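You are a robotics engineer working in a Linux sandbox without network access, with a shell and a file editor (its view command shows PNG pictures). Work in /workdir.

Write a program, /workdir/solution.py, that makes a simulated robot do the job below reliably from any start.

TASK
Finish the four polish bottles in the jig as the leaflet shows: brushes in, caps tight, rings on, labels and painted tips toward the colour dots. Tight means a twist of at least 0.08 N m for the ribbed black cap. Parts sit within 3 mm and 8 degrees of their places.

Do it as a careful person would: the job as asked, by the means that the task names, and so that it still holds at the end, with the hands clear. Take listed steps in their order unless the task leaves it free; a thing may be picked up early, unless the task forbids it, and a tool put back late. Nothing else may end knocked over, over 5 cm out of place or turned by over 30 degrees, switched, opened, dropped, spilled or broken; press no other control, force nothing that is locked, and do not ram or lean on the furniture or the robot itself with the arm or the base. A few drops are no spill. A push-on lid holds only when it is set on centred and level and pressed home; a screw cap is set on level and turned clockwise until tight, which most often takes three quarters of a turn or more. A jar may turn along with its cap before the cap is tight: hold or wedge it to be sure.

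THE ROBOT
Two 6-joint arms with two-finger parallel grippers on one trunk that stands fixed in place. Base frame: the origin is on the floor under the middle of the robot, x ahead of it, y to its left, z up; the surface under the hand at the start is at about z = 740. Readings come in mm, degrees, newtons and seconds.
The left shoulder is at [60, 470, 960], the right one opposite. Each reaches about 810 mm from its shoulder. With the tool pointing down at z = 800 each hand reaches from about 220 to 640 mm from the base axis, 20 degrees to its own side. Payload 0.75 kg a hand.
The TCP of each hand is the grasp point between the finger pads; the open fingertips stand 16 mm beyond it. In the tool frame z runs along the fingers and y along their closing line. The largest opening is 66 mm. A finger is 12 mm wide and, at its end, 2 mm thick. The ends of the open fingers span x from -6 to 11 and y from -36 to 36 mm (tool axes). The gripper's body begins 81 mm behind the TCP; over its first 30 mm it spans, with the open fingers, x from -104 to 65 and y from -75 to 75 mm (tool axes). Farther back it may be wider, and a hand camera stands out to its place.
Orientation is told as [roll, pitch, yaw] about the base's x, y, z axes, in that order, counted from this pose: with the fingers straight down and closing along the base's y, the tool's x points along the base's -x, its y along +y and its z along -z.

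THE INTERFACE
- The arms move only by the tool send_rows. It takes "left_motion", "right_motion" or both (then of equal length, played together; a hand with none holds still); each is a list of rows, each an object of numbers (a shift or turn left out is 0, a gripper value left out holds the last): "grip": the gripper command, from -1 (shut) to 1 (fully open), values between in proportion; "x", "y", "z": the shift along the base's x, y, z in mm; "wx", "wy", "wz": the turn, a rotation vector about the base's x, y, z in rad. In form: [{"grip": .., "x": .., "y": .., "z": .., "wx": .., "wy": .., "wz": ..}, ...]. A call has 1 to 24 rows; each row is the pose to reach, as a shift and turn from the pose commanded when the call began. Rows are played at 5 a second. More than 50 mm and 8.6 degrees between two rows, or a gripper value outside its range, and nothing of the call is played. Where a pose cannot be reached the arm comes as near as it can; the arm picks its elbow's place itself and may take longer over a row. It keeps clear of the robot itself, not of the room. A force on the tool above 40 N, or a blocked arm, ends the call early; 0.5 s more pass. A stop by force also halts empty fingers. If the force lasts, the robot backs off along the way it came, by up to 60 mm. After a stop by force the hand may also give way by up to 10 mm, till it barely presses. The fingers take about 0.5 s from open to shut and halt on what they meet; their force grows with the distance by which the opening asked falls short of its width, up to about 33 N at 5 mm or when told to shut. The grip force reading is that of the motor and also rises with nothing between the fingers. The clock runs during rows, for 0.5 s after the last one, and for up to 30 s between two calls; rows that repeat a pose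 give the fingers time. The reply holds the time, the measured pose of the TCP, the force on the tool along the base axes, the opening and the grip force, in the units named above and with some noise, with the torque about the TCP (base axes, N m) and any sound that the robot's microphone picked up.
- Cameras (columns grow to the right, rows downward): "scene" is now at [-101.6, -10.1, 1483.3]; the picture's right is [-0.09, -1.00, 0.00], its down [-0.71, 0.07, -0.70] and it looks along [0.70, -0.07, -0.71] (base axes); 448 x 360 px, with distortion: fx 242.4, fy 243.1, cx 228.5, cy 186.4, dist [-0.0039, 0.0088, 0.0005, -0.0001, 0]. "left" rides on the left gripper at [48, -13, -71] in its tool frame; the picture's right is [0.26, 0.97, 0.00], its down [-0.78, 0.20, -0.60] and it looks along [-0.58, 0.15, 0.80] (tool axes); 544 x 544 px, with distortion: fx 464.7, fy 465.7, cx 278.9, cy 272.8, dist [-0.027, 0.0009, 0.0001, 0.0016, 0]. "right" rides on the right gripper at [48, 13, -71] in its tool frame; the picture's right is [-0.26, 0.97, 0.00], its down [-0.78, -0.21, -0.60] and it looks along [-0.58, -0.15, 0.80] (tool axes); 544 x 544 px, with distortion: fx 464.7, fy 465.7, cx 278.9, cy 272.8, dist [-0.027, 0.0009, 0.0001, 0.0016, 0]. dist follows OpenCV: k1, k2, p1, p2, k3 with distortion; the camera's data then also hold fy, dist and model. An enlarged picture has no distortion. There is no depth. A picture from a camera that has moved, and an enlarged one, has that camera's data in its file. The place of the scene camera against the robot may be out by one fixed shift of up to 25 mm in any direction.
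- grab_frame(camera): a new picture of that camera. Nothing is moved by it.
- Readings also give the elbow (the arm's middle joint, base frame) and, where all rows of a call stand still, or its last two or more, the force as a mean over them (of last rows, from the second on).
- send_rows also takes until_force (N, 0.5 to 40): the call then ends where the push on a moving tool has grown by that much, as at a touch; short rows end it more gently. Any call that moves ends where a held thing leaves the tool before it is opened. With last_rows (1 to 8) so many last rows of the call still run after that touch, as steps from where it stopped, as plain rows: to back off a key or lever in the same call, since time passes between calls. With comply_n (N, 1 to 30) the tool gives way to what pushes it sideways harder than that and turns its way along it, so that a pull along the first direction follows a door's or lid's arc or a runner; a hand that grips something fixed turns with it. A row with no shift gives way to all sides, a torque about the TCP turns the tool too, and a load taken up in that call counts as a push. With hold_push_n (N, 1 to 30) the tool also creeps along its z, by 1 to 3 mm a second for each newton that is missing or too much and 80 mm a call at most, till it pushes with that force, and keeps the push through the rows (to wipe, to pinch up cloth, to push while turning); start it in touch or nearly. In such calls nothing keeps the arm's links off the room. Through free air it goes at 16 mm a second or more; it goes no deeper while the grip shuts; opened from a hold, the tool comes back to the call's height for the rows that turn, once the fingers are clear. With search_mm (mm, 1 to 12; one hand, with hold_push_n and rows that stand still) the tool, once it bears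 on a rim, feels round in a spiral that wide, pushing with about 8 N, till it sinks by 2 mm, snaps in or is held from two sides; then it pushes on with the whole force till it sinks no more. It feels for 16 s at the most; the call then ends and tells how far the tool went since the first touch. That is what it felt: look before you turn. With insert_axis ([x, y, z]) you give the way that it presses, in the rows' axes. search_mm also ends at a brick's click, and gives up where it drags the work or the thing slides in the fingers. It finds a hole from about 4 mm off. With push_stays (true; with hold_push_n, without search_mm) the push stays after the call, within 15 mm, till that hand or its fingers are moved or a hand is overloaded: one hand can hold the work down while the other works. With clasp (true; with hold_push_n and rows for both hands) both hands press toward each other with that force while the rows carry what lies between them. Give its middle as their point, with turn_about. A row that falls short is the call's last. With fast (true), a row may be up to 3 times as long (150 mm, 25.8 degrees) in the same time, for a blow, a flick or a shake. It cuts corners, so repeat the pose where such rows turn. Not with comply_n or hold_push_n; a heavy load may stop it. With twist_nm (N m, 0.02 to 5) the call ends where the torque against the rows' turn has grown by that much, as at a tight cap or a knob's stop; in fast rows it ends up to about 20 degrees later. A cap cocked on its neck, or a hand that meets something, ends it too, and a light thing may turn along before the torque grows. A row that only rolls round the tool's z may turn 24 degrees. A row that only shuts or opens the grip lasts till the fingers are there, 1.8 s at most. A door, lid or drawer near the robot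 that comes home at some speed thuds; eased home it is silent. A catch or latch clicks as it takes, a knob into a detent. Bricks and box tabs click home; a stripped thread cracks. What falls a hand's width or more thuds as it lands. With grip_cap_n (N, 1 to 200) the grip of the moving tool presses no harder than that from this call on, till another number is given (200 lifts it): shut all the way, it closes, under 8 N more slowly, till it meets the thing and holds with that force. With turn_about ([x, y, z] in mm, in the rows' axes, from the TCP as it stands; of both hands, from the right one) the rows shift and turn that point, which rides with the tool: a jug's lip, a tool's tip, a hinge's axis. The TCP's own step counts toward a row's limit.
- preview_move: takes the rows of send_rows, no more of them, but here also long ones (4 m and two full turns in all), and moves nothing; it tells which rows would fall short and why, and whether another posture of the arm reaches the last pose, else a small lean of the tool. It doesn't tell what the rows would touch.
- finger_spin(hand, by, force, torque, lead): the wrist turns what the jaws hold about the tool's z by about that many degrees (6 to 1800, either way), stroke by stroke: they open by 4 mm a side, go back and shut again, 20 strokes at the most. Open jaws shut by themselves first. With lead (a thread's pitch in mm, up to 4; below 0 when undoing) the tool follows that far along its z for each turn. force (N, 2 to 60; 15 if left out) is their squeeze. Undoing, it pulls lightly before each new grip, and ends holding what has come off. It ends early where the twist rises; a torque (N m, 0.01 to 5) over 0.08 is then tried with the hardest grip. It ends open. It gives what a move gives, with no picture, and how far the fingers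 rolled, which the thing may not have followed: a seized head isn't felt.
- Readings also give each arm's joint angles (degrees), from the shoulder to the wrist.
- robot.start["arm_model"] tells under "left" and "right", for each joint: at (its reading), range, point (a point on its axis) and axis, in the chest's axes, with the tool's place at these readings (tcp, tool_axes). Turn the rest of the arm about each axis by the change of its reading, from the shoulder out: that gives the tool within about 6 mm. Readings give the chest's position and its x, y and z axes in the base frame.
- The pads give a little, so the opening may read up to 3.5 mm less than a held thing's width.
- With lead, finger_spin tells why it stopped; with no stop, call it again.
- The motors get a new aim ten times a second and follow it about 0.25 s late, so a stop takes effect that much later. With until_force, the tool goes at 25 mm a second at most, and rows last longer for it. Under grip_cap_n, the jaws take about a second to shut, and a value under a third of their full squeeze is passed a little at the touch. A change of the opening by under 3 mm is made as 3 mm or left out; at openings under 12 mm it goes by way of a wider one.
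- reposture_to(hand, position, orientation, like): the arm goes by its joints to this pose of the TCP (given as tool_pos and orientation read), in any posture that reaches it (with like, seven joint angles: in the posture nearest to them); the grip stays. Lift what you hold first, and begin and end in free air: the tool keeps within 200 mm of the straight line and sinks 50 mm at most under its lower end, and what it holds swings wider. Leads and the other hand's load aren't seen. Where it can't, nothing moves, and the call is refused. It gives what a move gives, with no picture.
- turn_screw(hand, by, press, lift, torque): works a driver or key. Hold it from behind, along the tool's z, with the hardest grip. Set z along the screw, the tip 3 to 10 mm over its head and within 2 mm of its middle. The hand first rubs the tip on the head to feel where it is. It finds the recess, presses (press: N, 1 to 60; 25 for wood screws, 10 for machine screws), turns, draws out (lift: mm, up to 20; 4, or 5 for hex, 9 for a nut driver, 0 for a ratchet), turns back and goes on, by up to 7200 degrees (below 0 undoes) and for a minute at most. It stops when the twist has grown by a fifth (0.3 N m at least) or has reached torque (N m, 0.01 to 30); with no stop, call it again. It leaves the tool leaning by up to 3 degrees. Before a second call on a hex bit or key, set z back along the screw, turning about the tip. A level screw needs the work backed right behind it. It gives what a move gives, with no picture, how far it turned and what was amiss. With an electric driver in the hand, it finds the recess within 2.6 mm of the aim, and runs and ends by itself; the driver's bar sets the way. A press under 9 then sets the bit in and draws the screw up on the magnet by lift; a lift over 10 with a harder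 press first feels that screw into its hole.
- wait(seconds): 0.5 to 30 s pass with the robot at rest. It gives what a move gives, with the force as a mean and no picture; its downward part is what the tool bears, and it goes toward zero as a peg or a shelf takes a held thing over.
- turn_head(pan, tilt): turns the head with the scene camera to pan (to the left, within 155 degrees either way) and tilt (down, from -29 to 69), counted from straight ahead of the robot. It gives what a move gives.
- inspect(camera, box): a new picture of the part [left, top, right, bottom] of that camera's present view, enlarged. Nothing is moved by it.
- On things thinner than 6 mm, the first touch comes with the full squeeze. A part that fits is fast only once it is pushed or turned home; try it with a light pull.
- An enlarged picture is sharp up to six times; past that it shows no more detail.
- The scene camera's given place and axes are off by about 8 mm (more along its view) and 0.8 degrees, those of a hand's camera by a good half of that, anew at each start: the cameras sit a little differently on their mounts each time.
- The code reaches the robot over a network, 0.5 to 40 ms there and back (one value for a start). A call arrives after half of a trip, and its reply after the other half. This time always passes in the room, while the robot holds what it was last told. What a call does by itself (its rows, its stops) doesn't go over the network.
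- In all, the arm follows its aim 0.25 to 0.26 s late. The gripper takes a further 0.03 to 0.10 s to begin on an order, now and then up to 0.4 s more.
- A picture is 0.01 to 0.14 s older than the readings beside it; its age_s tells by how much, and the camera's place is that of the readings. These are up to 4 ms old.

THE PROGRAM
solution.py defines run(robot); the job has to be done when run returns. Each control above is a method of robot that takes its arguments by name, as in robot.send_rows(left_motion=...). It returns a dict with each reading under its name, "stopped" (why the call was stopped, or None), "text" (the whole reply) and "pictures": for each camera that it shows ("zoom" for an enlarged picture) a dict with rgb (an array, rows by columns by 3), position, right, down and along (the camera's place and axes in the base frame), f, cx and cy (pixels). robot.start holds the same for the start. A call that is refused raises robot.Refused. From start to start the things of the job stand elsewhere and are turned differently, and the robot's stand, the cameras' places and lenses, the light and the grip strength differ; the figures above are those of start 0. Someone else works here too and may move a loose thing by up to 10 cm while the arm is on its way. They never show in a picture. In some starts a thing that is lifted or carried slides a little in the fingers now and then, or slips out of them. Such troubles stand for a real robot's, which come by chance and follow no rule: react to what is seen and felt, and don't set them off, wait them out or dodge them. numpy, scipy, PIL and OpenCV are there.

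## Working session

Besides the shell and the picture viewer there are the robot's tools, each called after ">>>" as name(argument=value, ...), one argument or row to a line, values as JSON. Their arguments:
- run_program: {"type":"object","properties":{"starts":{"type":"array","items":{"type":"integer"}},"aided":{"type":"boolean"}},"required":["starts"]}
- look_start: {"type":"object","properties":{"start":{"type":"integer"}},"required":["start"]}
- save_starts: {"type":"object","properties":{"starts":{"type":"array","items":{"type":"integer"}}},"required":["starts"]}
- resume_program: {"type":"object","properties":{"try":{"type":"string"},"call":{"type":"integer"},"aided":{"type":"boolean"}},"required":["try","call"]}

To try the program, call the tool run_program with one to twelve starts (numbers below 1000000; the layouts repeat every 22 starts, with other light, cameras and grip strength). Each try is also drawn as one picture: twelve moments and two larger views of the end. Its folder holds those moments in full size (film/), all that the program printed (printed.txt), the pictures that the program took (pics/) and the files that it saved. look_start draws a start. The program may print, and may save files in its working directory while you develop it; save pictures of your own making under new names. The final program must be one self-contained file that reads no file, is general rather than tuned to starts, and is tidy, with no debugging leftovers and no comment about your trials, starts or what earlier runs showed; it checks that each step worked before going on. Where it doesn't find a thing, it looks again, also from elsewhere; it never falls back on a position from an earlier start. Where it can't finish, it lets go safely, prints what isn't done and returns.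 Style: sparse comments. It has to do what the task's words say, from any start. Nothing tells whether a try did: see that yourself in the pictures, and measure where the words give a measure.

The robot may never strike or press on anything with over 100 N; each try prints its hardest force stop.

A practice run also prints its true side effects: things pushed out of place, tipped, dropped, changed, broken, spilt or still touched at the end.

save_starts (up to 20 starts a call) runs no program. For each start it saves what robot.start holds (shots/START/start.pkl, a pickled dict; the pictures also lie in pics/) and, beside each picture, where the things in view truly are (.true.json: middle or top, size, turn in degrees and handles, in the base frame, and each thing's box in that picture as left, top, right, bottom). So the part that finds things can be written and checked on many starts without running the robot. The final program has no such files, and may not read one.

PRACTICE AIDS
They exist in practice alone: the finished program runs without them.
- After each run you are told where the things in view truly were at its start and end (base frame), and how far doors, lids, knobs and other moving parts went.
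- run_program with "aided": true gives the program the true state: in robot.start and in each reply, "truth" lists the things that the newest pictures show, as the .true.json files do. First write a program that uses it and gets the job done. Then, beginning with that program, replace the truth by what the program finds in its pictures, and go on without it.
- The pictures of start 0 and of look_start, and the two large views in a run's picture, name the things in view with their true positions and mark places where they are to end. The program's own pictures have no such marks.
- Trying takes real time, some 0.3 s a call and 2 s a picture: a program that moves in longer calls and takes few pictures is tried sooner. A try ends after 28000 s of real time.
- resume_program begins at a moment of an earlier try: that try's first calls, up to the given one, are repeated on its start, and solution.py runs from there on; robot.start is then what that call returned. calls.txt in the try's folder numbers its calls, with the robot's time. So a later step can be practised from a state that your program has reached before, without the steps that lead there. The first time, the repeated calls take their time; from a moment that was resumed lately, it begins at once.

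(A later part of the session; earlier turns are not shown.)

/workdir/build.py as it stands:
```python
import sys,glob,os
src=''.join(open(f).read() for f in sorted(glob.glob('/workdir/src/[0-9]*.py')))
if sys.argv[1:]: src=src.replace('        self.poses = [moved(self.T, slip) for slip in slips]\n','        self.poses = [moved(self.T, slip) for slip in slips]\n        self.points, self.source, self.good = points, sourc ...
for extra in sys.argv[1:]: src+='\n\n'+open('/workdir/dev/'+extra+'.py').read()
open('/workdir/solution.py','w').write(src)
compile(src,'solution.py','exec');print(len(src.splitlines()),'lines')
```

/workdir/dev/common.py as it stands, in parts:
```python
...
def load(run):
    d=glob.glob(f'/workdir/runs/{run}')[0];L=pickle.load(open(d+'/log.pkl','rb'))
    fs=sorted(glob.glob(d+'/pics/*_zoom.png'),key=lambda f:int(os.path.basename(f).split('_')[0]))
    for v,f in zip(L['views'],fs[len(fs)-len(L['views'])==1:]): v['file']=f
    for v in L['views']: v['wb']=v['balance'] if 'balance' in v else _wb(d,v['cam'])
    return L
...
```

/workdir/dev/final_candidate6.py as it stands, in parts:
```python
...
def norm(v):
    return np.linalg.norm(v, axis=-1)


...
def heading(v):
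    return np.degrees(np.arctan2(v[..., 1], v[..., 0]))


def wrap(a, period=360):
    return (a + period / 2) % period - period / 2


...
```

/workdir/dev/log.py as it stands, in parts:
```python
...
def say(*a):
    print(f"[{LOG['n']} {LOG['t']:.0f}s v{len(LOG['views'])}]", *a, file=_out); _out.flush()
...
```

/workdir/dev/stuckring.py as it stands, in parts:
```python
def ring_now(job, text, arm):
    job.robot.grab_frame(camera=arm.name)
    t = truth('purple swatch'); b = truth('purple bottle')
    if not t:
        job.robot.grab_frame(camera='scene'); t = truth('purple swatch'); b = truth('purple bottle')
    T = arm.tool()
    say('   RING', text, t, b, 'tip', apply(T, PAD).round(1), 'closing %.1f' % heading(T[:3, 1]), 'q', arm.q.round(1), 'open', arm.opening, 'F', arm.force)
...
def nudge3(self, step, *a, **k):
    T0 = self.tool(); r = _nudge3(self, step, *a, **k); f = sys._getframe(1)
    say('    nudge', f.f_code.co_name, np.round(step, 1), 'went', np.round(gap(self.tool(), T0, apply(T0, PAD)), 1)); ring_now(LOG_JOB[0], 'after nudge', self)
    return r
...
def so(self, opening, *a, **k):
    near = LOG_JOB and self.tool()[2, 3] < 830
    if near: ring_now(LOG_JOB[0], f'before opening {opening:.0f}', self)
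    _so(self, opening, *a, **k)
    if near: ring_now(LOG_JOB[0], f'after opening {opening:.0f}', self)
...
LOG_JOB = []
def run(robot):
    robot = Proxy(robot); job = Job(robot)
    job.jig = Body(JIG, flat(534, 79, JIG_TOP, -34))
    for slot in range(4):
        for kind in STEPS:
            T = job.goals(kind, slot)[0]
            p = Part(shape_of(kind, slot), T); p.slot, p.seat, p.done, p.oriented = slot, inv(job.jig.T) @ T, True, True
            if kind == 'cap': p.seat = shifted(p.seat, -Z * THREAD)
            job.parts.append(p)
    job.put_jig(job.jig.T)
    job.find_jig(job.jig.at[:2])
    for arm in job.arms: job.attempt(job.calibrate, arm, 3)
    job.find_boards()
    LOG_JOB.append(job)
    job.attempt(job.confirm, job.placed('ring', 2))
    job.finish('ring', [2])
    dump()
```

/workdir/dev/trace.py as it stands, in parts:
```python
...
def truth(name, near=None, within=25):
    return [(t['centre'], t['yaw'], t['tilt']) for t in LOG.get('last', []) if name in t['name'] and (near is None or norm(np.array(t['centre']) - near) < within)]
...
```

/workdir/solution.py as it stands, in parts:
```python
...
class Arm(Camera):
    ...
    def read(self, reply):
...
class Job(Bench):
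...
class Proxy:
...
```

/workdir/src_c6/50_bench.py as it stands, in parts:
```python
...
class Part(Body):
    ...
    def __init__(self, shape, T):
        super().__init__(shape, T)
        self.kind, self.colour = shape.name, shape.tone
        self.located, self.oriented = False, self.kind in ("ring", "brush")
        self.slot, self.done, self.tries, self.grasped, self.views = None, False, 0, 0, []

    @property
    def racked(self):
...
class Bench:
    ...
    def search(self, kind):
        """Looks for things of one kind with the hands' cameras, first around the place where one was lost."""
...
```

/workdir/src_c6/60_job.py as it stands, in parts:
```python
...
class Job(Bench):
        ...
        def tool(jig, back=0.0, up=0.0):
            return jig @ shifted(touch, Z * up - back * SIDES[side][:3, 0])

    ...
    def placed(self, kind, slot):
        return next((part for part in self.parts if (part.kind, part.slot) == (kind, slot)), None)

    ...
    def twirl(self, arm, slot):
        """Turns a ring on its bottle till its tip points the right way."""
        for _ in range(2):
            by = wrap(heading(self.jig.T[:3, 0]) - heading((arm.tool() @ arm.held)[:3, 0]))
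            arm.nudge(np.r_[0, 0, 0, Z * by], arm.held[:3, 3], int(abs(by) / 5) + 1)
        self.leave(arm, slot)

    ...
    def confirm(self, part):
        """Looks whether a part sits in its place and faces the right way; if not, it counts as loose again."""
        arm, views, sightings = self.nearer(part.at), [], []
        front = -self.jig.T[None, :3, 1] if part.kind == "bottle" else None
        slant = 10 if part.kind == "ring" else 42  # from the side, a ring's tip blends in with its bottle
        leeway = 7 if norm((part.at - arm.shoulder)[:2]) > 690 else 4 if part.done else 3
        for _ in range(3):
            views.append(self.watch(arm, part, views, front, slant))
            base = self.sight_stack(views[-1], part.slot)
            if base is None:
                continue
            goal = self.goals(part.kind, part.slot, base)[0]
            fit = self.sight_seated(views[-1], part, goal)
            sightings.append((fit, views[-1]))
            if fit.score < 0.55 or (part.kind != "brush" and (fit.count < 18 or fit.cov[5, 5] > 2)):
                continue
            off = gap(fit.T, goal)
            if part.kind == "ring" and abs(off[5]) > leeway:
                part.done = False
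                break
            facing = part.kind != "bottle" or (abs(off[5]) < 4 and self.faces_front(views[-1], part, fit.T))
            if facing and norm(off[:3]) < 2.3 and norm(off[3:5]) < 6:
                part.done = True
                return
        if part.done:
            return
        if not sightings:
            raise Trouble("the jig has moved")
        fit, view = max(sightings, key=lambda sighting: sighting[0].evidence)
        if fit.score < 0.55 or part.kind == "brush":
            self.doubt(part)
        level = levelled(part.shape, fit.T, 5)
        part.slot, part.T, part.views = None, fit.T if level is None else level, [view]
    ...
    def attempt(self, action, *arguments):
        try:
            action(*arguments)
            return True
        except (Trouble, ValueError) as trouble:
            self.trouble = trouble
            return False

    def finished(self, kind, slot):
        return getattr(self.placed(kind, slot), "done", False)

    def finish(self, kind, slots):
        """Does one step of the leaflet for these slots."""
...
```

>>> resume_program(
  try="073_start2464",
  call=1880,
  aided=true,
)

```text
start 2464: the program crashed; ended at 2907 s after 0 calls; force stops 0; side effects: none; picture: runs/074_start2464/film.png
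truly, at the start (base frame, mm): capping jig middle [527.0, 71.0, 752.0], turned -37.0 degrees; square pink bottle middle [625.0, 238.0, 772.0], turned 152.0 degrees; pink swatch ring middle [542.0, 348.0, 753.0], turned -90.0 degrees; square teal bottle middle [477.0, 272.0, 772.0], turned -90.0 degrees; teal swatch ring middle [713.0, 373.0, 753.0], turned -60.0 degrees; square purple bottle middle [702.0, 277.0, 772.0], turned 101.0 degrees; bottle brush middle [609.0, -209.0, 778.0], turned -90.0 degrees; purple swatch ring middle [476.0, 348.0, 753.0], turned -90.0 degrees; square orange bottle middle [623.0, 296.0, 772.0], turned 150.0 degrees; bottle brush middle [675.0, -209.0, 778.0], turned -90.0 degrees; orange swatch ring middle [538.0, 293.0, 753.0], turned -14.0 degrees; ribbed black cap middle [396.0, -312.0, 750.0], turned -11.0 degrees; ribbed black cap middle [530.0, -243.0, 758.0], turned 138.0 degrees; ribbed black cap middle [432.0, -275.0, 755.0], turned 119.0 degrees; ribbed black cap middle [446.0, -241.0, 758.0], turned -25.0 degrees; bottle board middle [576.0, 310.0, 744.0], turned -90.0 degrees
truly, at the end (base frame, mm): capping jig middle [534.0, 79.0, 752.0], turned -34.0 degrees; square pink bottle middle [446.0, 142.0, 773.0], turned -34.0 degrees; pink swatch ring middle [439.0, 133.0, 790.0], turned -32.0 degrees; square teal bottle middle [505.0, 102.0, 773.0], turned -34.0 degrees; teal swatch ring middle [498.0, 93.0, 790.0], turned -33.0 degrees; square purple bottle middle [565.0, 61.0, 773.0], turned -35.0 degrees; purple swatch ring middle [559.0, 51.0, 790.0], turned -30.0 degrees; square orange bottle middle [624.0, 20.0, 773.0], turned -34.0 degrees; orange swatch ring middle [617.0, 12.0, 790.0], turned -37.0 degrees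; ribbed black cap middle [446.0, 142.0, 803.0], turned 176.0 degrees; ribbed black cap middle [505.0, 102.0, 803.0], turned -80.0 degrees; ribbed black cap middle [624.0, 20.0, 803.0], turned 99.0 degrees; ribbed black cap middle [565.0, 61.0, 803.0], turned -49.0 degrees; black powder jar middle [446.0, -490.0, 761.0], turned -90.0 degrees; purple powder jar middle [446.0, -555.0, 761.0], turned -90.0 degrees; yellow powder jar middle [511.0, -490.0, 761.0], turned -90.0 degrees
Traceback (most recent call last):
  File "solution.py", line 2792, in run
    robot = Proxy(robot); job = Job(robot)
                                ~~~^^^^^^^
  File "solution.py", line 1665, in __init__
    self.head = Head(robot)
                ~~~~^^^^^^^
  File "solution.py", line 932, in __init__
    super().__init__(robot, "scene", [15, 15, 15, 0.8, 0.8, 0.8])
    ~~~~~~~~~~~~~~~~^^^^^^^^^^^^^^^^^^^^^^^^^^^^^^^^^^^^^^^^^^^^^
  File "solution.py", line 893, in __init__
    self.lens = robot.start["pictures"][name]
                ~~~~~~~~~~~~~~~~~~~~~~~^^^^^^
KeyError: 'scene'
```

```bash
cd /workdir && python3 - <<'EOF'
p='dev/stuckring.py'; s=open(p).read()
s=s.replace("    robot = Proxy(robot); job = Job(robot)\n","""    robot = Proxy(robot); start = dict(robot.wait(seconds=0.5)); start['pictures'] = {}
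    for name in ('scene', 'left', 'right'): start['pictures'].update(robot.grab_frame(camera=name)['pictures'])
    robot.start = start; job = Job(robot)
""")
open(p,'w').write(s)
EOF
python3 build.py log trace stuckring; sed -n 885,940p solution.py
```

```text
2809 lines


class Camera:
    """Subclasses tell where it is, given the errors found so far."""

    def __init__(self, robot, name, sigmas):
        self.robot, self.name, self.sigmas = robot, name, np.array(sigmas, float)
        self.errors, self.cov = np.zeros(len(sigmas)), np.diag(self.sigmas ** 2)
        self.lens = robot.start["pictures"][name]
        self.size = np.array(self.lens["rgb"].shape[1::-1])
        self.balance, self.q = white_balance(self.lens["rgb"]), None

    def screens(self):
        return []

    def pixel(self, point):
        p = apply(inv(self.place(self.q)), point)
        return self.lens["f"] * p[..., :2] / np.maximum(p[..., 2:], 1) + (self.lens["cx"], self.lens["cy"])

    def look(self, at=None, span=None):
        """The whole view, or the part of it that shows a ball of that radius."""
        corner, size = np.zeros(2), self.size
        if at is not None:
            depth = max(apply(inv(self.place(self.q)), at)[2], 1)
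            size = self.size * np.clip(2 * span * self.lens["f"] / depth / self.size.min(), 1 / 6, 1)
            corner = np.clip(self.pixel(at) - size / 2, 0, self.size - size)
        box = [int(v) for v in np.round(np.r_[corner, corner + size])]
        picture = self.robot.inspect(camera=self.name, box=box)["pictures"]["zoom"]
        view = View(picture["rgb"] * self.balance, picture["f"], (picture["cx"], picture["cy"]),
                    self.place(self.q), self.screens(), self.slop)
        view.camera, view.q = self, self.q
        return view

    def doubt(self, q, about):
        """Covariance of the pose that a thing at that place seems to have."""
        J = self.jacobian(q, about)
        return J @ self.cov @ J.T + self.jitter(q, about)

    def jitter(self, q, about):
        J = np.hstack([slides(np.eye(3)), screws(np.eye(3), self.place(q)[:3, 3], about)])
        return J @ spread(0.4, 0.4, 0.4, *[self.wobble] * 3) @ J.T


class Head(Camera):
    wobble, slop = 0.02, 4.0

    def __init__(self, robot):
        super().__init__(robot, "scene", [15, 15, 15, 0.8, 0.8, 0.8])
        self.given = picture_pose(self.lens)

    def place(self, q):
        return moved(self.given, self.errors)

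    def jacobian(self, q, about):
        return np.hstack([slides(np.eye(3)), screws(np.eye(3), self.place(q)[:3, 3], about)])
```

>>> resume_program(
  try="073_start2464",
  call=1880,
  aided=true,
)

```text
start 2464: the program ran to its end; ended at 3212 s after 245 calls; force stops 0; side effects: none; picture: runs/075_start2464/film.png
truly, at the start (base frame, mm): capping jig middle [527.0, 71.0, 752.0], turned -37.0 degrees; square pink bottle middle [625.0, 238.0, 772.0], turned 152.0 degrees; pink swatch ring middle [542.0, 348.0, 753.0], turned -90.0 degrees; square teal bottle middle [477.0, 272.0, 772.0], turned -90.0 degrees; teal swatch ring middle [713.0, 373.0, 753.0], turned -60.0 degrees; square purple bottle middle [702.0, 277.0, 772.0], turned 101.0 degrees; bottle brush middle [609.0, -209.0, 778.0], turned -90.0 degrees; purple swatch ring middle [476.0, 348.0, 753.0], turned -90.0 degrees; square orange bottle middle [623.0, 296.0, 772.0], turned 150.0 degrees; bottle brush middle [675.0, -209.0, 778.0], turned -90.0 degrees; orange swatch ring middle [538.0, 293.0, 753.0], turned -14.0 degrees; ribbed black cap middle [396.0, -312.0, 750.0], turned -11.0 degrees; ribbed black cap middle [530.0, -243.0, 758.0], turned 138.0 degrees; ribbed black cap middle [432.0, -275.0, 755.0], turned 119.0 degrees; ribbed black cap middle [446.0, -241.0, 758.0], turned -25.0 degrees; bottle board middle [576.0, 310.0, 744.0], turned -90.0 degrees
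truly, at the end (base frame, mm): capping jig middle [534.0, 79.0, 752.0], turned -34.0 degrees; square pink bottle middle [446.0, 142.0, 773.0], turned -34.0 degrees; pink swatch ring middle [439.0, 133.0, 790.0], turned -32.0 degrees; square teal bottle middle [505.0, 102.0, 773.0], turned -34.0 degrees; teal swatch ring middle [498.0, 93.0, 790.0], turned -33.0 degrees; square purple bottle middle [565.0, 61.0, 773.0], turned -34.0 degrees; purple swatch ring middle [560.0, 50.0, 790.0], turned -26.0 degrees; square orange bottle middle [624.0, 20.0, 773.0], turned -34.0 degrees; orange swatch ring middle [617.0, 12.0, 790.0], turned -37.0 degrees; ribbed black cap middle [446.0, 142.0, 803.0], turned 176.0 degrees; ribbed black cap middle [505.0, 102.0, 803.0], turned -80.0 degrees; ribbed black cap middle [624.0, 20.0, 803.0], turned 99.0 degrees; ribbed black cap middle [565.0, 61.0, 803.0], turned -47.0 degrees; black powder jar middle [446.0, -490.0, 761.0], turned -90.0 degrees; purple powder jar middle [446.0, -555.0, 761.0], turned -90.0 degrees; yellow powder jar middle [511.0, -490.0, 761.0], turned -90.0 degrees
```

```bash
cd /workdir && cut -c1-260 runs/075_start2464/log.txt | grep -v "== " | head -90
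```

```text
[6 2908s v2] find_jig (517.0,72.0,765.0) yaw -34 tilt 0.0 remote 244 [([534.0, 79.0, 752.0], -34.0, 0)]
[11 2919s v3] sight_fingers left True [-6.27  0.97  2.93 -0.29 -0.18  0.11]
[24 2948s v7] sight_fingers right True [-0.35  0.71 -0.38  0.01 -0.25 -0.2 ]
[37 2966s v15] find_boards (582.2,312.1,748.0) yaw 180 tilt 0.0 | (589.6,-244.0,748.0) yaw -0 tilt 0.0 racked 0
[39 2971s v16] sight_seated 0.91 n32 [-0.4 -0.4  0.4 -0.8 -0.6  4.1] 0.5 slant 22 true [np.float64(4.0)]
[39 2971s v16] TROUBLE g [] the ring does not sit right
[39 2971s v16] plan pur-ring left final True cost 4.0 w 28.0 open 44 tilt 27/27 to (567.5,59.6,790.0) yaw -34 tilt 0.0
[46 2984s v17] settle 3 [ 1.2 -0.8  2.3 -0.  -0.3  0.2]
[48 2986s v17]    RING before opening 0 [([559.0, 51.0, 790.0], -30.0, 0)] [([565.0, 61.0, 773.0], -35.0, 0)] tip [566.   56.9 793.7] closing -161.9 q [ -33.3   57.6   49.7  -21.7   53.6 -131.2] open 43.7 F [-12.5, 9.7, 2.5]
[50 2988s v17]    RING after opening 0 [([561.0, 48.0, 791.0], -20.0, 6)] [([565.0, 60.0, 773.0], -34.0, 2)] tip [567.5  55.1 794.8] closing -161.6 q [ -33.3   57.9   49.2  -22.1   53.5 -131.3] open 26.9 F [3.8, -2.6, 2.3]
[50 2988s v17] grasp pur-ring (566.4,58.8,789.8) yaw -30 tilt 0.2 opening 26.9 held [-2.12 -0.   -0.15]
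[51 2988s v17]     nudge twirl [ 0.   0.   0.  -0.  -0.  -4.8] went [-2.5 -1.  -0.4  0.5  0.  -4.7]
[52 2988s v17]    RING after nudge [([558.0, 48.0, 791.0], -25.0, 6)] [([564.0, 60.0, 774.0], -34.0, 6)] tip [565.   54.1 794.4] closing -166.3 q [ -33.    59.2   46.3  -23.    56.9 -126.7] open 26.9 F [-14.2, 8.2, 2.5]
[53 2989s v17]     nudge twirl [ 0.   0.   0.  -0.  -0.  -0.1] went [-0.1 -0.  -0.  -0.   0.1 -0.1]
[54 2989s v17]    RING after nudge [([558.0, 48.0, 791.0], -25.0, 6)] [([564.0, 60.0, 774.0], -34.0, 6)] tip [564.9  54.1 794.4] closing -166.5 q [ -33.    59.3   46.2  -23.1   57.1 -126.6] open 26.9 F [-13.8, 7.7, 2.0]
[55 2990s v17]     nudge let_go [0.  0.  4.9 0.  0.  0. ] went [-0.9  0.6 -0.4  0.2  0.2 -0.2]
[56 2990s v17]    RING after nudge [([557.0, 49.0, 791.0], -25.0, 6)] [([564.0, 60.0, 774.0], -34.0, 6)] tip [564.   54.7 794. ] closing -166.7 q [ -32.9   59.4   46.1  -23.1   57.4 -126.5] open 26.9 F [-6.8, 4.2, 0.4]
[57 2990s v17]    RING before opening 40 [([557.0, 49.0, 791.0], -25.0, 6)] [([564.0, 60.0, 774.0], -34.0, 6)] tip [564.   54.7 794. ] closing -166.7 q [ -32.9   59.4   46.1  -23.1   57.4 -126.5] open 26.9 F [-6.8, 4.2, 0.4]
[59 2992s v17]    RING after opening 40 [([561.0, 53.0, 790.0], -25.0, 0)] [([566.0, 62.0, 773.0], -34.0, 0)] tip [563.7  55.1 791.9] closing -166.5 q [ -32.9   59.3   46.8  -23.1   56.8 -126.4] open 39.8 F [-1.2, 0.0, -1.2]
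[60 2994s v17] twirl 
[63 2997s v18] sight_seated 0.92 n31 [-0.5  1.1 -1.8  0.3 -0.3  8.9] 0.5 slant 6 true [np.float64(9.0)]
[63 2997s v18] TROUBLE advance ['ring', 2] the ring does not sit right
[66 3003s v20] find_jig (535.6,77.4,765.0) yaw -35 tilt 0.0 remote 272 [([534.0, 79.0, 752.0], -34.0, 0)]
[66 3003s v20] plan pur-ring left final True cost 3.9 w 28.0 open 44 tilt 27/27 to (566.9,59.5,790.0) yaw -35 tilt 0.0
[74 3016s v21]    RING before opening 0 [([561.0, 53.0, 790.0], -25.0, 0)] [([566.0, 62.0, 773.0], -34.0, 0)] tip [568.6  59.5 790.8] closing -157.5 q [ -33.5   57.    51.6  -20.1   51.1 -136. ] open 44.0 F [-13.3, 9.1, 2.6]
[76 3018s v21]    RING after opening 0 [([562.0, 49.0, 791.0], -18.0, 2)] [([565.0, 61.0, 773.0], -35.0, 0)] tip [568.1  57.  791.4] closing -157.1 q [ -33.9   57.    51.5  -19.6   50.8 -136.9] open 26.3 F [-4.5, 1.9, 1.7]
[76 3018s v21] grasp pur-ring (567.2,59.6,788.6) yaw -25 tilt 0.1 opening 26.3 held [-0.42 -0.   -1.34]
[77 3019s v21]     nudge twirl [ 0.   0.   0.  -0.  -0.  -9.4] went [-0.7 -0.2 -0.1  0.   0.6 -8.8]
[78 3019s v21]    RING after nudge [([560.0, 50.0, 791.0], -27.0, 2)] [([565.0, 60.0, 773.0], -34.0, 0)] tip [567.5  56.8 791.3] closing -166.0 q [ -32.6   60.    45.3  -22.9   57.6 -127. ] open 26.3 F [-13.8, 8.9, 2.2]
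[79 3020s v21]     nudge twirl [ 0.   0.   0.  -0.  -0.  -0.5] went [-0.  -0.  -0.1  0.  -0.1 -0.3]
[80 3020s v21]    RING after nudge [([560.0, 50.0, 791.0], -28.0, 2)] [([565.0, 60.0, 773.0], -34.0, 0)] tip [567.4  56.8 791.2] closing -166.2 q [ -32.6   60.1   45.2  -22.9   57.6 -126.7] open 26.3 F [-12.4, 7.8, 2.2]
[81 3020s v21]     nudge let_go [0.  0.  3.2 0.  0.  0. ] went [ 0.1 -0.4  1.5  0.  -0.1 -0.7]
[82 3020s v21]    RING after nudge [([560.0, 49.0, 792.0], -28.0, 2)] [([565.0, 60.0, 773.0], -34.0, 1)] tip [567.6  56.3 792.7] closing -167.0 q [ -32.6   60.3   44.5  -23.    58.3 -126.1] open 26.3 F [2.4, -1.8, 1.5]
[83 3020s v21]    RING before opening 39 [([560.0, 49.0, 792.0], -28.0, 2)] [([565.0, 60.0, 773.0], -34.0, 1)] tip [567.6  56.3 792.7] closing -167.0 q [ -32.6   60.3   44.5  -23.    58.3 -126.1] open 26.3 F [2.4, -1.8, 1.5]
[85 3022s v21]    RING after opening 39 [([562.0, 50.0, 790.0], -20.0, 0)] [([566.0, 61.0, 773.0], -34.0, 0)] tip [567.8  56.1 792.8] closing -166.9 q [ -32.6   60.2   44.6  -23.    58.1 -126.1] open 39.5 F [0.8, -0.9, 0.1]
[86 3024s v21] twirl 
[89 3028s v22] sight_seated 0.91 n35 [ 0.7 -0.6 -0.8  0.8  0.  14.8] 0.1 slant 13 true [np.float64(14.0)]
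[89 3028s v22] TROUBLE advance ['ring', 2] the ring does not sit right
[92 3034s v24] find_jig (535.4,77.4,765.0) yaw -35 tilt 0.0 remote 272 [([534.0, 79.0, 752.0], -34.0, 0)]
[92 3034s v24] plan pur-ring left final True cost 3.9 w 28.0 open 44 tilt 27/27 to (566.8,59.5,790.0) yaw -35 tilt 0.0
[99 3045s v25]    RING before opening 0 [([562.0, 50.0, 790.0], -20.0, 0)] [([566.0, 61.0, 773.0], -34.0, 0)] tip [566.6  59.9 792.3] closing -151.6 q [ -34.5   55.2   54.8  -17.3   48.  -143.8] open 44.0 F [-12.4, 8.4, 2.4]
[101 3047s v25]    RING after opening 0 [([563.0, 49.0, 791.0], -19.0, 0)] [([566.0, 61.0, 773.0], -34.0, 0)] tip [567.2  59.4 792.7] closing -151.6 q [ -34.5   55.4   54.1  -17.    48.6 -144.1] open 26.3 F [-8.5, 7.3, 1.5]
[101 3047s v25] grasp pur-ring (567.9,58.2,789.4) yaw -20 tilt 0.1 opening 26.3 held [ 1.78 -0.    0.58]
[102 3048s v25]     nudge twirl [  0.    0.    0.   -0.   -0.  -14.9] went [  0.6  -0.8   0.2   0.3   0.4 -14.5]
[103 3048s v25]    RING after nudge [([560.0, 50.0, 791.0], -34.0, 1)] [([566.0, 60.0, 773.0], -34.0, 2)] tip [567.8  58.6 792.9] closing -166.1 q [ -32.6   60.2   44.4  -22.3   58.8 -127.5] open 26.3 F [-9.9, 6.5, 3.5]
[104 3049s v25]     nudge twirl [ 0.   0.   0.  -0.  -0.  -0.5] went [-0.1  0.1  0.1 -0.3  0.  -0.4]
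[105 3049s v25]    RING after nudge [([560.0, 50.0, 791.0], -34.0, 1)] [([566.0, 60.0, 773.0], -34.0, 2)] tip [567.7  58.7 793. ] closing -166.5 q [ -32.4   60.2   44.5  -22.9   58.8 -126.7] open 26.3 F [-14.9, 9.2, 3.9]
[106 3050s v25]     nudge let_go [0.  0.  4.7 0.  0.  0. ] went [-0.3 -0.4  0.9  0.1  0.2 -0.2]
[107 3050s v25]    RING after nudge [([560.0, 50.0, 792.0], -34.0, 1)] [([566.0, 60.0, 774.0], -34.0, 2)] tip [567.4  58.3 793.9] closing -166.7 q [ -32.4   60.4   43.9  -22.8   59.4 -126.7] open 26.3 F [-13.2, 8.6, 2.1]
[108 3050s v25]    RING before opening 39 [([560.0, 50.0, 792.0], -34.0, 1)] [([566.0, 60.0, 774.0], -34.0, 2)] tip [567.4  58.3 793.9] closing -166.7 q [ -32.4   60.4   43.9  -22.8   59.4 -126.7] open 26.3 F [-13.2, 8.6, 2.1]
[110 3052s v25]    RING after opening 39 [([560.0, 52.0, 790.0], -29.0, 0)] [([565.0, 61.0, 773.0], -34.0, 0)] tip [566.9  58.9 791.4] closing -166.6 q [ -32.4   60.3   44.6  -22.9   58.8 -126.5] open 39.2 F [-1.6, 0.0, -0.2]
[111 3054s v25] twirl 
[114 3057s v26] sight_seated 0.91 n26 [ 0.  -0.1 -1.8  0.   0.4  4.5] 0.9 slant 13 true [np.float64(5.0)]
[114 3057s v26] TROUBLE advance ['ring', 2] the ring does not sit right
[117 3063s v28] find_jig (535.4,77.4,765.0) yaw -35 tilt 0.0 remote 272 [([534.0, 79.0, 752.0], -34.0, 0)]
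[117 3063s v28] plan pur-ring left final True cost 4.0 w 28.0 open 44 tilt 27/27 to (566.7,59.5,790.0) yaw -35 tilt 0.0
[124 3075s v29]    RING before opening 0 [([560.0, 52.0, 790.0], -29.0, 0)] [([565.0, 61.0, 773.0], -34.0, 0)] tip [566.2  59.4 791.6] closing -161.7 q [ -33.    57.8   49.6  -21.9   54.  -131.1] open 44.0 F [-13.5, 9.1, 3.0]
[126 3076s v29]    RING after opening 0 [([561.0, 50.0, 791.0], -25.0, 1)] [([565.0, 60.0, 773.0], -34.0, 0)] tip [567.5  59.2 791.8] closing -161.7 q [ -33.1   57.9   49.3  -21.4   53.9 -131.4] open 26.3 F [-8.1, 5.7, 2.6]
[126 3076s v29] grasp pur-ring (566.7,58.5,788.7) yaw -30 tilt 0.1 opening 26.3 held [ 0.73 -0.    0.08]
[127 3077s v29]     nudge twirl [ 0.   0.   0.  -0.  -0.  -4.8] went [-0.9 -0.6  0.2  0.1  0.1 -4.3]
[128 3077s v29]    RING after nudge [([559.0, 50.0, 791.0], -30.0, 2)] [([565.0, 60.0, 773.0], -34.0, 1)] tip [566.6  58.6 792. ] closing -166.0 q [ -32.6   59.4   46.4  -22.6   57.1 -126.9] open 26.3 F [-14.4, 9.6, 2.5]
[129 3078s v29]     nudge twirl [ 0.   0.   0.  -0.  -0.  -0.6] went [ 0.5 -0.4  0.   0.1  0.2 -0.5]
[130 3078s v29]    RING after nudge [([560.0, 50.0, 792.0], -30.0, 2)] [([566.0, 60.0, 773.0], -34.0, 2)] tip [567.2  58.2 792.1] closing -166.4 q [ -32.6   59.9   45.2  -22.7   58.  -126.7] open 26.3 F [-14.9, 11.6, 2.5]
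[131 3079s v29]     nudge let_go [0.  0.  3.8 0.  0.  0. ] went [-0.6  0.1  0.4  0.2  0.2 -0.1]
[132 3079s v29]    RING after nudge [([559.0, 50.0, 792.0], -30.0, 2)] [([565.0, 60.0, 773.0], -34.0, 2)] tip [566.5  58.3 792.4] closing -166.5 q [ -32.6   60.    44.9  -22.6   58.5 -126.8] open 26.3 F [-10.2, 6.1, 1.3]
[133 3079s v29]    RING before opening 39 [([559.0, 50.0, 792.0], -30.0, 2)] [([565.0, 60.0, 773.0], -34.0, 2)] tip [566.5  58.3 792.4] closing -166.5 q [ -32.6   60.    44.9  -22.6   58.5 -126.8] open 26.3 F [-10.2, 6.1, 1.3]
[135 3080s v29]    RING after opening 39 [([560.0, 51.0, 790.0], -31.0, 0)] [([566.0, 61.0, 773.0], -34.0, 0)] tip [566.2  58.7 790.1] closing -166.5 q [ -32.6   60.    45.4  -22.6   58.  -126.6] open 39.2 F [-3.6, 1.5, -1.6]
[136 3083s v29] twirl 
[139 3086s v30] sight_seated 0.91 n32 [ 0.1 -0.5 -1.   0.7 -0.1  3.8] 0.1 slant 13 true [np.float64(4.0)]
[139 3086s v30] TROUBLE advance ['ring', 2] the ring does not sit right
[142 3092s v32] find_jig (535.3,77.4,765.0) yaw -35 tilt 0.0 remote 272 [([534.0, 79.0, 752.0], -34.0, 0)]
[142 3092s v32] plan pur-ring left final True cost 5.9 w 28.0 open 44 tilt 27/27 to (566.7,59.5,790.0) yaw -35 tilt 0.0
[149 3104s v33]    RING before opening 0 [([560.0, 51.0, 790.0], -30.0, 0)] [([565.0, 61.0, 773.0], -34.0, 0)] tip [567.8  59.1 792.7] closing -162.7 q [ -32.8   58.2   48.7  -22.3   54.6 -129.9] open 44.0 F [-12.0, 7.8, 3.1]
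[151 3105s v33]    RING after opening 0 [([562.0, 50.0, 791.0], -27.0, 0)] [([566.0, 60.0, 773.0], -34.0, 0)] tip [568.7  58.7 792.3] closing -162.6 q [ -32.9   58.5   48.2  -21.8   54.7 -130.3] open 26.3 F [-14.6, 10.0, 1.4]
[151 3105s v33] grasp pur-ring (567.0,58.1,789.3) yaw -31 tilt 0.1 opening 26.3 held [ 0.23 -0.    0.4 ]
[152 3106s v33]     nudge twirl [ 0.   0.   0.  -0.  -0.  -3.9] went [-1.3 -0.9  0.1 -0.1  0.2 -3.9]
[153 3106s v33]    RING after nudge [([560.0, 50.0, 791.0], -31.0, 0)] [([565.0, 60.0, 773.0], -34.0, 0)] tip [567.3  57.7 792.3] closing -166.6 q [ -32.5   59.8   45.7  -23.2   57.5 -126. ] open 26.3 F [-14.6, 9.6, 2.4]
[154 3107s v33]     nudge twirl [0.  0.  0.  0.  0.  0.1] went [ 0.3 -0.1  0.1 -0.   0.1 -0. ]
[155 3107s v33]    RING after nudge [([560.0, 50.0, 791.0], -31.0, 0)] [([566.0, 60.0, 773.0], -34.0, 1)] tip [567.6  57.6 792.4] closing -166.6 q [ -32.5   59.9   45.3  -23.3   57.7 -126. ] open 26.3 F [-16.0, 8.9, 3.0]
[156 3107s v33]     nudge let_go [0.  0.  3.3 0.  0.  0. ] went [-0.1  0.1 -0.   0.  -0.  -0. ]
[157 3107s v33]    RING after nudge [([560.0, 50.0, 791.0], -31.0, 0)] [([565.0, 60.0, 773.0], -34.0, 1)] tip [567.5  57.7 792.4] closing -166.6 q [ -32.5   59.9   45.4  -23.3   57.7 -126. ] open 26.3 F [-10.2, 6.1, 1.2]
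[158 3107s v33]    RING before opening 39 [([560.0, 50.0, 791.0], -31.0, 0)] [([565.0, 60.0, 773.0], -34.0, 1)] tip [567.5  57.7 792.4] closing -166.6 q [ -32.5   59.9   45.4  -23.3   57.7 -126. ] open 26.3 F [-10.2, 6.1, 1.2]
[160 3109s v33]    RING after opening 39 [([561.0, 50.0, 790.0], -26.0, 0)] [([565.0, 60.0, 773.0], -34.0, 0)] tip [568.1  57.3 792.4] closing -166.6 q [ -32.5   59.9   45.5  -23.4   57.4 -125.8] open 39.2 F [8.6, -5.6, -0.1]
[161 3111s v33] twirl 
[164 3115s v34] sight_seated 0.91 n35 [ 0.3 -1.  -0.7  1.  -0.2  8.1] 0.1 slant 13 true [np.float64(8.0)]
[164 3115s v34] TROUBLE advance ['ring', 2] the ring does not sit right
[167 3121s v36] find_jig (535.3,77.4,765.0) yaw -35 tilt 0.0 remote 272 [([534.0, 79.0, 752.0], -34.0, 0)]
[167 3121s v36] plan pur-ring left final True cost 5.0 w 28.0 open 44 tilt 27/27 to (566.7,59.5,790.0) yaw -35 tilt 0.0
[175 3134s v37]    RING before opening 0 [([561.0, 50.0, 790.0], -26.0, 0)] [([565.0, 60.0, 773.0], -34.0, 0)] tip [567.7  57.5 793.9] closing -158.7 q [ -33.5   57.3   50.3  -20.6   52.6 -135. ] open 44.0 F [-12.3, 9.3, 1.3]
[177 3136s v37]    RING after opening 0 [([562.0, 49.0, 791.0], -18.0, 6)] [([565.0, 60.0, 773.0], -34.0, 2)] tip [567.6  56.5 794.8] closing -158.7 q [ -33.6   57.5   49.6  -20.3   53.2 -135.4] open 26.6 F [-13.8, 9.8, 1.4]
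```

```bash
cd /workdir && python3 - <<'EOF'
def sub(p,a,b):
    s=open(p).read(); assert s.count(a)==1,(p,a,s.count(a)); open(p,'w').write(s.replace(a,b))
sub('src/50_bench.py','''        self.slot, self.done, self.tries, self.grasped, self.views = None, False, 0, 0, []
''','''        self.slot, self.done, self.tries, self.grasped, self.views = None, False, 0, 0, []
        self.twirls, self.allowance = 0, 0.0
''')
sub('src/60_job.py','''        """Turns a ring on its bottle till its tip points the right way."""
        for _ in range(2):
            by = wrap(heading(self.jig.T[:3, 0]) - heading((arm.tool() @ arm.held)[:3, 0]))
''','''        """Turns a ring on its bottle till its tip points the right way, allowing for the miss of earlier turns."""
        arm.load.twirls += 1
        for _ in range(2):
            by = wrap(heading(self.jig.T[:3, 0]) + arm.load.allowance - heading((arm.tool() @ arm.held)[:3, 0]))
''')
sub('src/60_job.py','''        leeway = 7 if norm((part.at - arm.shoulder)[:2]) > 690 else 4 if part.done else 3
''','''        leeway = 7 if norm((part.at - arm.shoulder)[:2]) > 690 else min(3 + part.done + part.twirls / 2, 5.5)
''')
sub('src/60_job.py','''                part.done = False
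                break
''','''                part.done = False
                if part.twirls:
                    part.allowance = np.clip(part.allowance - np.clip(off[5], -10, 10) / 2, -12, 12)
                break
''')
sub('src/60_job.py','''                part.done = True
                return
''','''                part.done, part.twirls, part.allowance = True, 0, 0.0
                return
''')
EOF
python3 - <<'EOF'
import glob,re
# residuals after consecutive twirls in earlier logged runs
seqs=[]
for f in sorted(glob.glob('/workdir/runs/0[67]*/log.txt')):
    L=open(f).read().splitlines(); cur=[]; pend=False
    for l in L:
        if '] twirl' in l: pend=True
        elif pend and 'sight_seated' in l:
            m=re.search(r'\[([^\]]*)\] [\d.]+ slant',l.split('sight_seated')[1])
            if m: cur.append(float(m.group(1).split()[-1]))
            pend=False
        elif ('confirm OK' in l) and cur: seqs.append(cur); cur=[]
    if cur: seqs.append(cur)
print(len(seqs),'sequences;',sum(len(s)>1 for s in seqs),'needed more than one turn')
for s in seqs:
    if len(s)>1: print(s)
EOF
cd /workdir && python3 - <<'EOF'
p='dev/stuckring.py'; s=open(p).read()
s=s.replace("""    LOG_JOB.append(job)
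    job.attempt(job.confirm, job.placed('ring', 2))
    job.finish('ring', [2])
""","""    part = job.placed('ring', 2)
    for round_ in range(6):
        job.attempt(job.confirm, part)
        if part.slot is not None:
            part.slot, part.done, part.located, part.views = None, False, True, []
        say('ROUND', round_)
        job.finish('ring', [2])
        say('RESULT', job.finished('ring', 2), truth('purple swatch'), truth('purple bottle'))
""").replace("    if near: ring_now","    if near: ring_now").replace("; ring_now(LOG_JOB[0], 'after nudge', self)","")
open(p,'w').write(s)
EOF
python3 build.py log trace stuckring
```

```text
51 sequences; 6 needed more than one turn
[5.4, 1.2]
[-4.0, -1.0]
[-6.3, -1.8]
[4.0, -0.6]
[4.5, 16.5, 0.3]
[8.9, 14.8, 4.5, 3.8, 8.1, 8.9, 10.3, 7.9]
2818 lines
```

>>> resume_program(
  try="073_start2464",
  call=1880,
  aided=true,
)

```text
start 2464: the program ran to its end; ended at 3477 s after 363 calls; force stops 0; side effects: none; picture: runs/076_start2464/film.png
truly, at the start (base frame, mm): capping jig middle [527.0, 71.0, 752.0], turned -37.0 degrees; square pink bottle middle [625.0, 238.0, 772.0], turned 152.0 degrees; pink swatch ring middle [542.0, 348.0, 753.0], turned -90.0 degrees; square teal bottle middle [477.0, 272.0, 772.0], turned -90.0 degrees; teal swatch ring middle [713.0, 373.0, 753.0], turned -60.0 degrees; square purple bottle middle [702.0, 277.0, 772.0], turned 101.0 degrees; bottle brush middle [609.0, -209.0, 778.0], turned -90.0 degrees; purple swatch ring middle [476.0, 348.0, 753.0], turned -90.0 degrees; square orange bottle middle [623.0, 296.0, 772.0], turned 150.0 degrees; bottle brush middle [675.0, -209.0, 778.0], turned -90.0 degrees; orange swatch ring middle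 [538.0, 293.0, 753.0], turned -14.0 degrees; ribbed black cap middle [396.0, -312.0, 750.0], turned -11.0 degrees; ribbed black cap middle [530.0, -243.0, 758.0], turned 138.0 degrees; ribbed black cap middle [432.0, -275.0, 755.0], turned 119.0 degrees; ribbed black cap middle [446.0, -241.0, 758.0], turned -25.0 degrees; bottle board middle [576.0, 310.0, 744.0], turned -90.0 degrees
truly, at the end (base frame, mm): capping jig middle [534.0, 79.0, 752.0], turned -34.0 degrees; square pink bottle middle [446.0, 142.0, 773.0], turned -34.0 degrees; pink swatch ring middle [439.0, 133.0, 790.0], turned -32.0 degrees; square teal bottle middle [505.0, 102.0, 773.0], turned -34.0 degrees; teal swatch ring middle [498.0, 93.0, 790.0], turned -33.0 degrees; square purple bottle middle [565.0, 61.0, 773.0], turned -35.0 degrees; purple swatch ring middle [559.0, 51.0, 790.0], turned -34.0 degrees; square orange bottle middle [624.0, 20.0, 773.0], turned -34.0 degrees; orange swatch ring middle [617.0, 12.0, 790.0], turned -37.0 degrees; ribbed black cap middle [446.0, 142.0, 803.0], turned 176.0 degrees; ribbed black cap middle [505.0, 102.0, 803.0], turned -80.0 degrees; ribbed black cap middle [624.0, 20.0, 803.0], turned 99.0 degrees; ribbed black cap middle [565.0, 61.0, 803.0], turned -49.0 degrees; black powder jar middle [446.0, -490.0, 761.0], turned -90.0 degrees; purple powder jar middle [446.0, -555.0, 761.0], turned -90.0 degrees; yellow powder jar middle [511.0, -490.0, 761.0], turned -90.0 degrees
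```

```bash
cd /workdir; cut -c1-200 runs/076_start2464/log.txt | grep "ROUND\|RESULT\|sight_seated\|TROUBLE\|stopped" | head -90
```

```text
[38 2969s v16] sight_seated 0.91 n31 [-0.5 -0.4  0.5 -1.1 -0.1  4. ] 0.6 slant 22 true [np.float64(4.0)]
[38 2969s v16] ROUND 0
[53 2991s v18] sight_seated 0.91 n27 [-0.1 -0.7 -2.   0.3  0.3 11.9] 0.8 slant 13 true [np.float64(11.0)]
[53 2991s v18] TROUBLE advance ['ring', 2] the ring does not sit right
[72 3022s v22] sight_seated 0.90 n35 [ 0.6 -0.6 -0.3  1.3 -0.2  8.2] 0.1 slant 14 true [np.float64(8.0)]
[72 3022s v22] TROUBLE advance ['ring', 2] the ring does not sit right
[93 3055s v26] sight_seated 0.91 n32 [ 0.2 -0.3 -1.   0.4 -0.1  4.1] 0.1 slant 14 true [np.float64(4.0)]
[93 3055s v26] RESULT True [([560.0, 51.0, 790.0], -30.0, 0)] [([565.0, 61.0, 773.0], -34.0, 0)]
[95 3058s v27] sight_seated 0.91 n33 [ 0.2 -0.3 -1.3  0.5  0.1  4. ] 0.1 slant 12 true [np.float64(4.0)]
[95 3058s v27] TROUBLE g [] the ring does not sit right
[95 3058s v27] ROUND 1
[111 3080s v29] sight_seated 0.93 n32 [-0.   1.7 -1.8 -0.4 -0.4 16.4] 0.5 slant 7 true [np.float64(16.0)]
[111 3080s v29] TROUBLE advance ['ring', 2] the ring does not sit right
[129 3110s v33] sight_seated 0.88 n36 [-0.6 -0.1 -0.7  0.2 -0.3  7.5] 0.3 slant 7 true [np.float64(7.0)]
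[129 3110s v33] TROUBLE advance ['ring', 2] the ring does not sit right
[149 3144s v37] sight_seated 0.92 n34 [-0.3 -1.  -0.4  1.4 -0.3 -8.1] 0.1 slant 13 true [np.float64(-8.0)]
[149 3144s v37] TROUBLE advance ['ring', 2] the ring does not sit right
[169 3176s v41] sight_seated 0.90 n26 [ 0.4 -0.1 -1.6 -0.2 -0.2  0.7] 1.0 slant 12 true [np.float64(0.0)]
[169 3176s v41] RESULT True [([560.0, 52.0, 790.0], -34.0, 0)] [([565.0, 61.0, 773.0], -34.0, 0)]
[171 3180s v42] sight_seated 0.93 n33 [ 0.2  0.7 -1.4  0.1 -0.4  0.1] 0.4 slant 6 true [np.float64(0.0)]
[171 3180s v42] ROUND 2
[188 3204s v44] sight_seated 0.92 n33 [ 0.4 -0.2 -1.3 -0.2 -0.5  4.4] 0.4 slant 7 true [np.float64(4.0)]
[188 3204s v44] TROUBLE advance ['ring', 2] the ring does not sit right
[207 3236s v48] sight_seated 0.91 n34 [-0.3  0.2 -1.   0.3 -0.4  8.8] 0.4 slant 7 true [np.float64(8.0)]
[207 3236s v48] TROUBLE advance ['ring', 2] the ring does not sit right
[225 3265s v52] sight_seated 0.92 n33 [-0.8  0.3 -1.1  0.5 -0.4 -0.1] 0.1 slant 12 true [np.float64(-1.0)]
[225 3265s v52] RESULT True [([558.0, 52.0, 790.0], -35.0, 0)] [([564.0, 61.0, 773.0], -34.0, 0)]
[227 3268s v53] sight_seated 0.91 n28 [-0.5  0.1 -2.1  0.1  0.5 -0.7] 0.8 slant 13 true [np.float64(-1.0)]
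[227 3268s v53] ROUND 3
[244 3293s v55] sight_seated 0.92 n33 [-0.4 -1.3 -1.   0.8 -0.2  7. ] 0.1 slant 13 true [np.float64(7.0)]
[244 3293s v55] TROUBLE advance ['ring', 2] the ring does not sit right
[265 3326s v59] sight_seated 0.91 n31 [-0.  -0.5 -1.5  0.3 -0.3  3.9] 0.1 slant 13 true [np.float64(4.0)]
[265 3326s v59] RESULT True [([560.0, 51.0, 790.0], -30.0, 0)] [([565.0, 60.0, 773.0], -35.0, 0)]
[267 3330s v60] sight_seated 0.92 n34 [-0.2 -0.1 -1.2  0.1 -0.4  4.3] 0.3 slant 6 true [np.float64(4.0)]
[267 3330s v60] TROUBLE g [] the ring does not sit right
[267 3330s v60] ROUND 4
[283 3353s v62] sight_seated 0.90 n32 [ 0.3 -0.7 -1.   0.6  0.2 14.3] 0.2 slant 13 true [np.float64(14.0)]
[283 3353s v62] TROUBLE advance ['ring', 2] the ring does not sit right
[303 3385s v66] sight_seated 0.92 n35 [-0.1 -0.7 -0.7  0.  -0.5 -1.6] 0.3 slant 6 true [np.float64(-2.0)]
[303 3385s v66] RESULT True [([559.0, 51.0, 790.0], -36.0, 0)] [([565.0, 60.0, 773.0], -34.0, 0)]
[305 3388s v67] sight_seated 0.86 n39 [-0.2 -0.7 -0.5 -0.1 -0.3 -1.5] 0.3 slant 6 true [np.float64(-2.0)]
[305 3388s v67] ROUND 5
[322 3413s v69] sight_seated 0.91 n34 [ 0.6 -0.5 -0.9  0.6 -0.3  4.1] 0.1 slant 13 true [np.float64(4.0)]
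[322 3413s v69] TROUBLE advance ['ring', 2] the ring does not sit right
[342 3445s v73] sight_seated 0.91 n34 [-0.8  0.6 -0.8  0.1 -0.3 11.4] 0.4 slant 6 true [np.float64(11.0)]
[342 3445s v73] TROUBLE advance ['ring', 2] the ring does not sit right
[363 3477s v77] sight_seated 0.91 n27 [-0.4 -0.6 -1.9 -0.1 -0.   0.5] 0.9 slant 13 true [np.float64(0.0)]
[363 3477s v77] RESULT True [([559.0, 51.0, 790.0], -34.0, 0)] [([565.0, 61.0, 773.0], -35.0, 0)]
```

```bash
cd /workdir && python3 build.py && awk 'length>120' solution.py | wc -l && cp solution.py dev/final_candidate7.py && rm -rf src_c7 && cp -r src src_c7 && diff dev/final_candidate6.py solution.py; python3 -m pyflakes solution.py 2>&1 | head
```

```text
2631 lines
0
1645a1646
>         self.twirls, self.allowance = 0, 0.0
2340c2341,2342
<         """Turns a ring on its bottle till its tip points the right way."""
---
>         """Turns a ring on its bottle till its tip points the right way, allowing for the miss of earlier turns."""
>         arm.load.twirls += 1
2342c2344
<             by = wrap(heading(self.jig.T[:3, 0]) - heading((arm.tool() @ arm.held)[:3, 0]))
---
>             by = wrap(heading(self.jig.T[:3, 0]) + arm.load.allowance - heading((arm.tool() @ arm.held)[:3, 0]))
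2386c2388
<         leeway = 7 if norm((part.at - arm.shoulder)[:2]) > 690 else 4 if part.done else 3
---
>         leeway = 7 if norm((part.at - arm.shoulder)[:2]) > 690 else min(3 + part.done + part.twirls / 2, 5.5)
2399a2402,2403
>                 if part.twirls:
>                     part.allowance = np.clip(part.allowance - np.clip(off[5], -10, 10) / 2, -12, 12)
2403c2407
<                 part.done = True
---
>                 part.done, part.twirls, part.allowance = True, 0, 0.0
python3.13: No module named pyflakes
```

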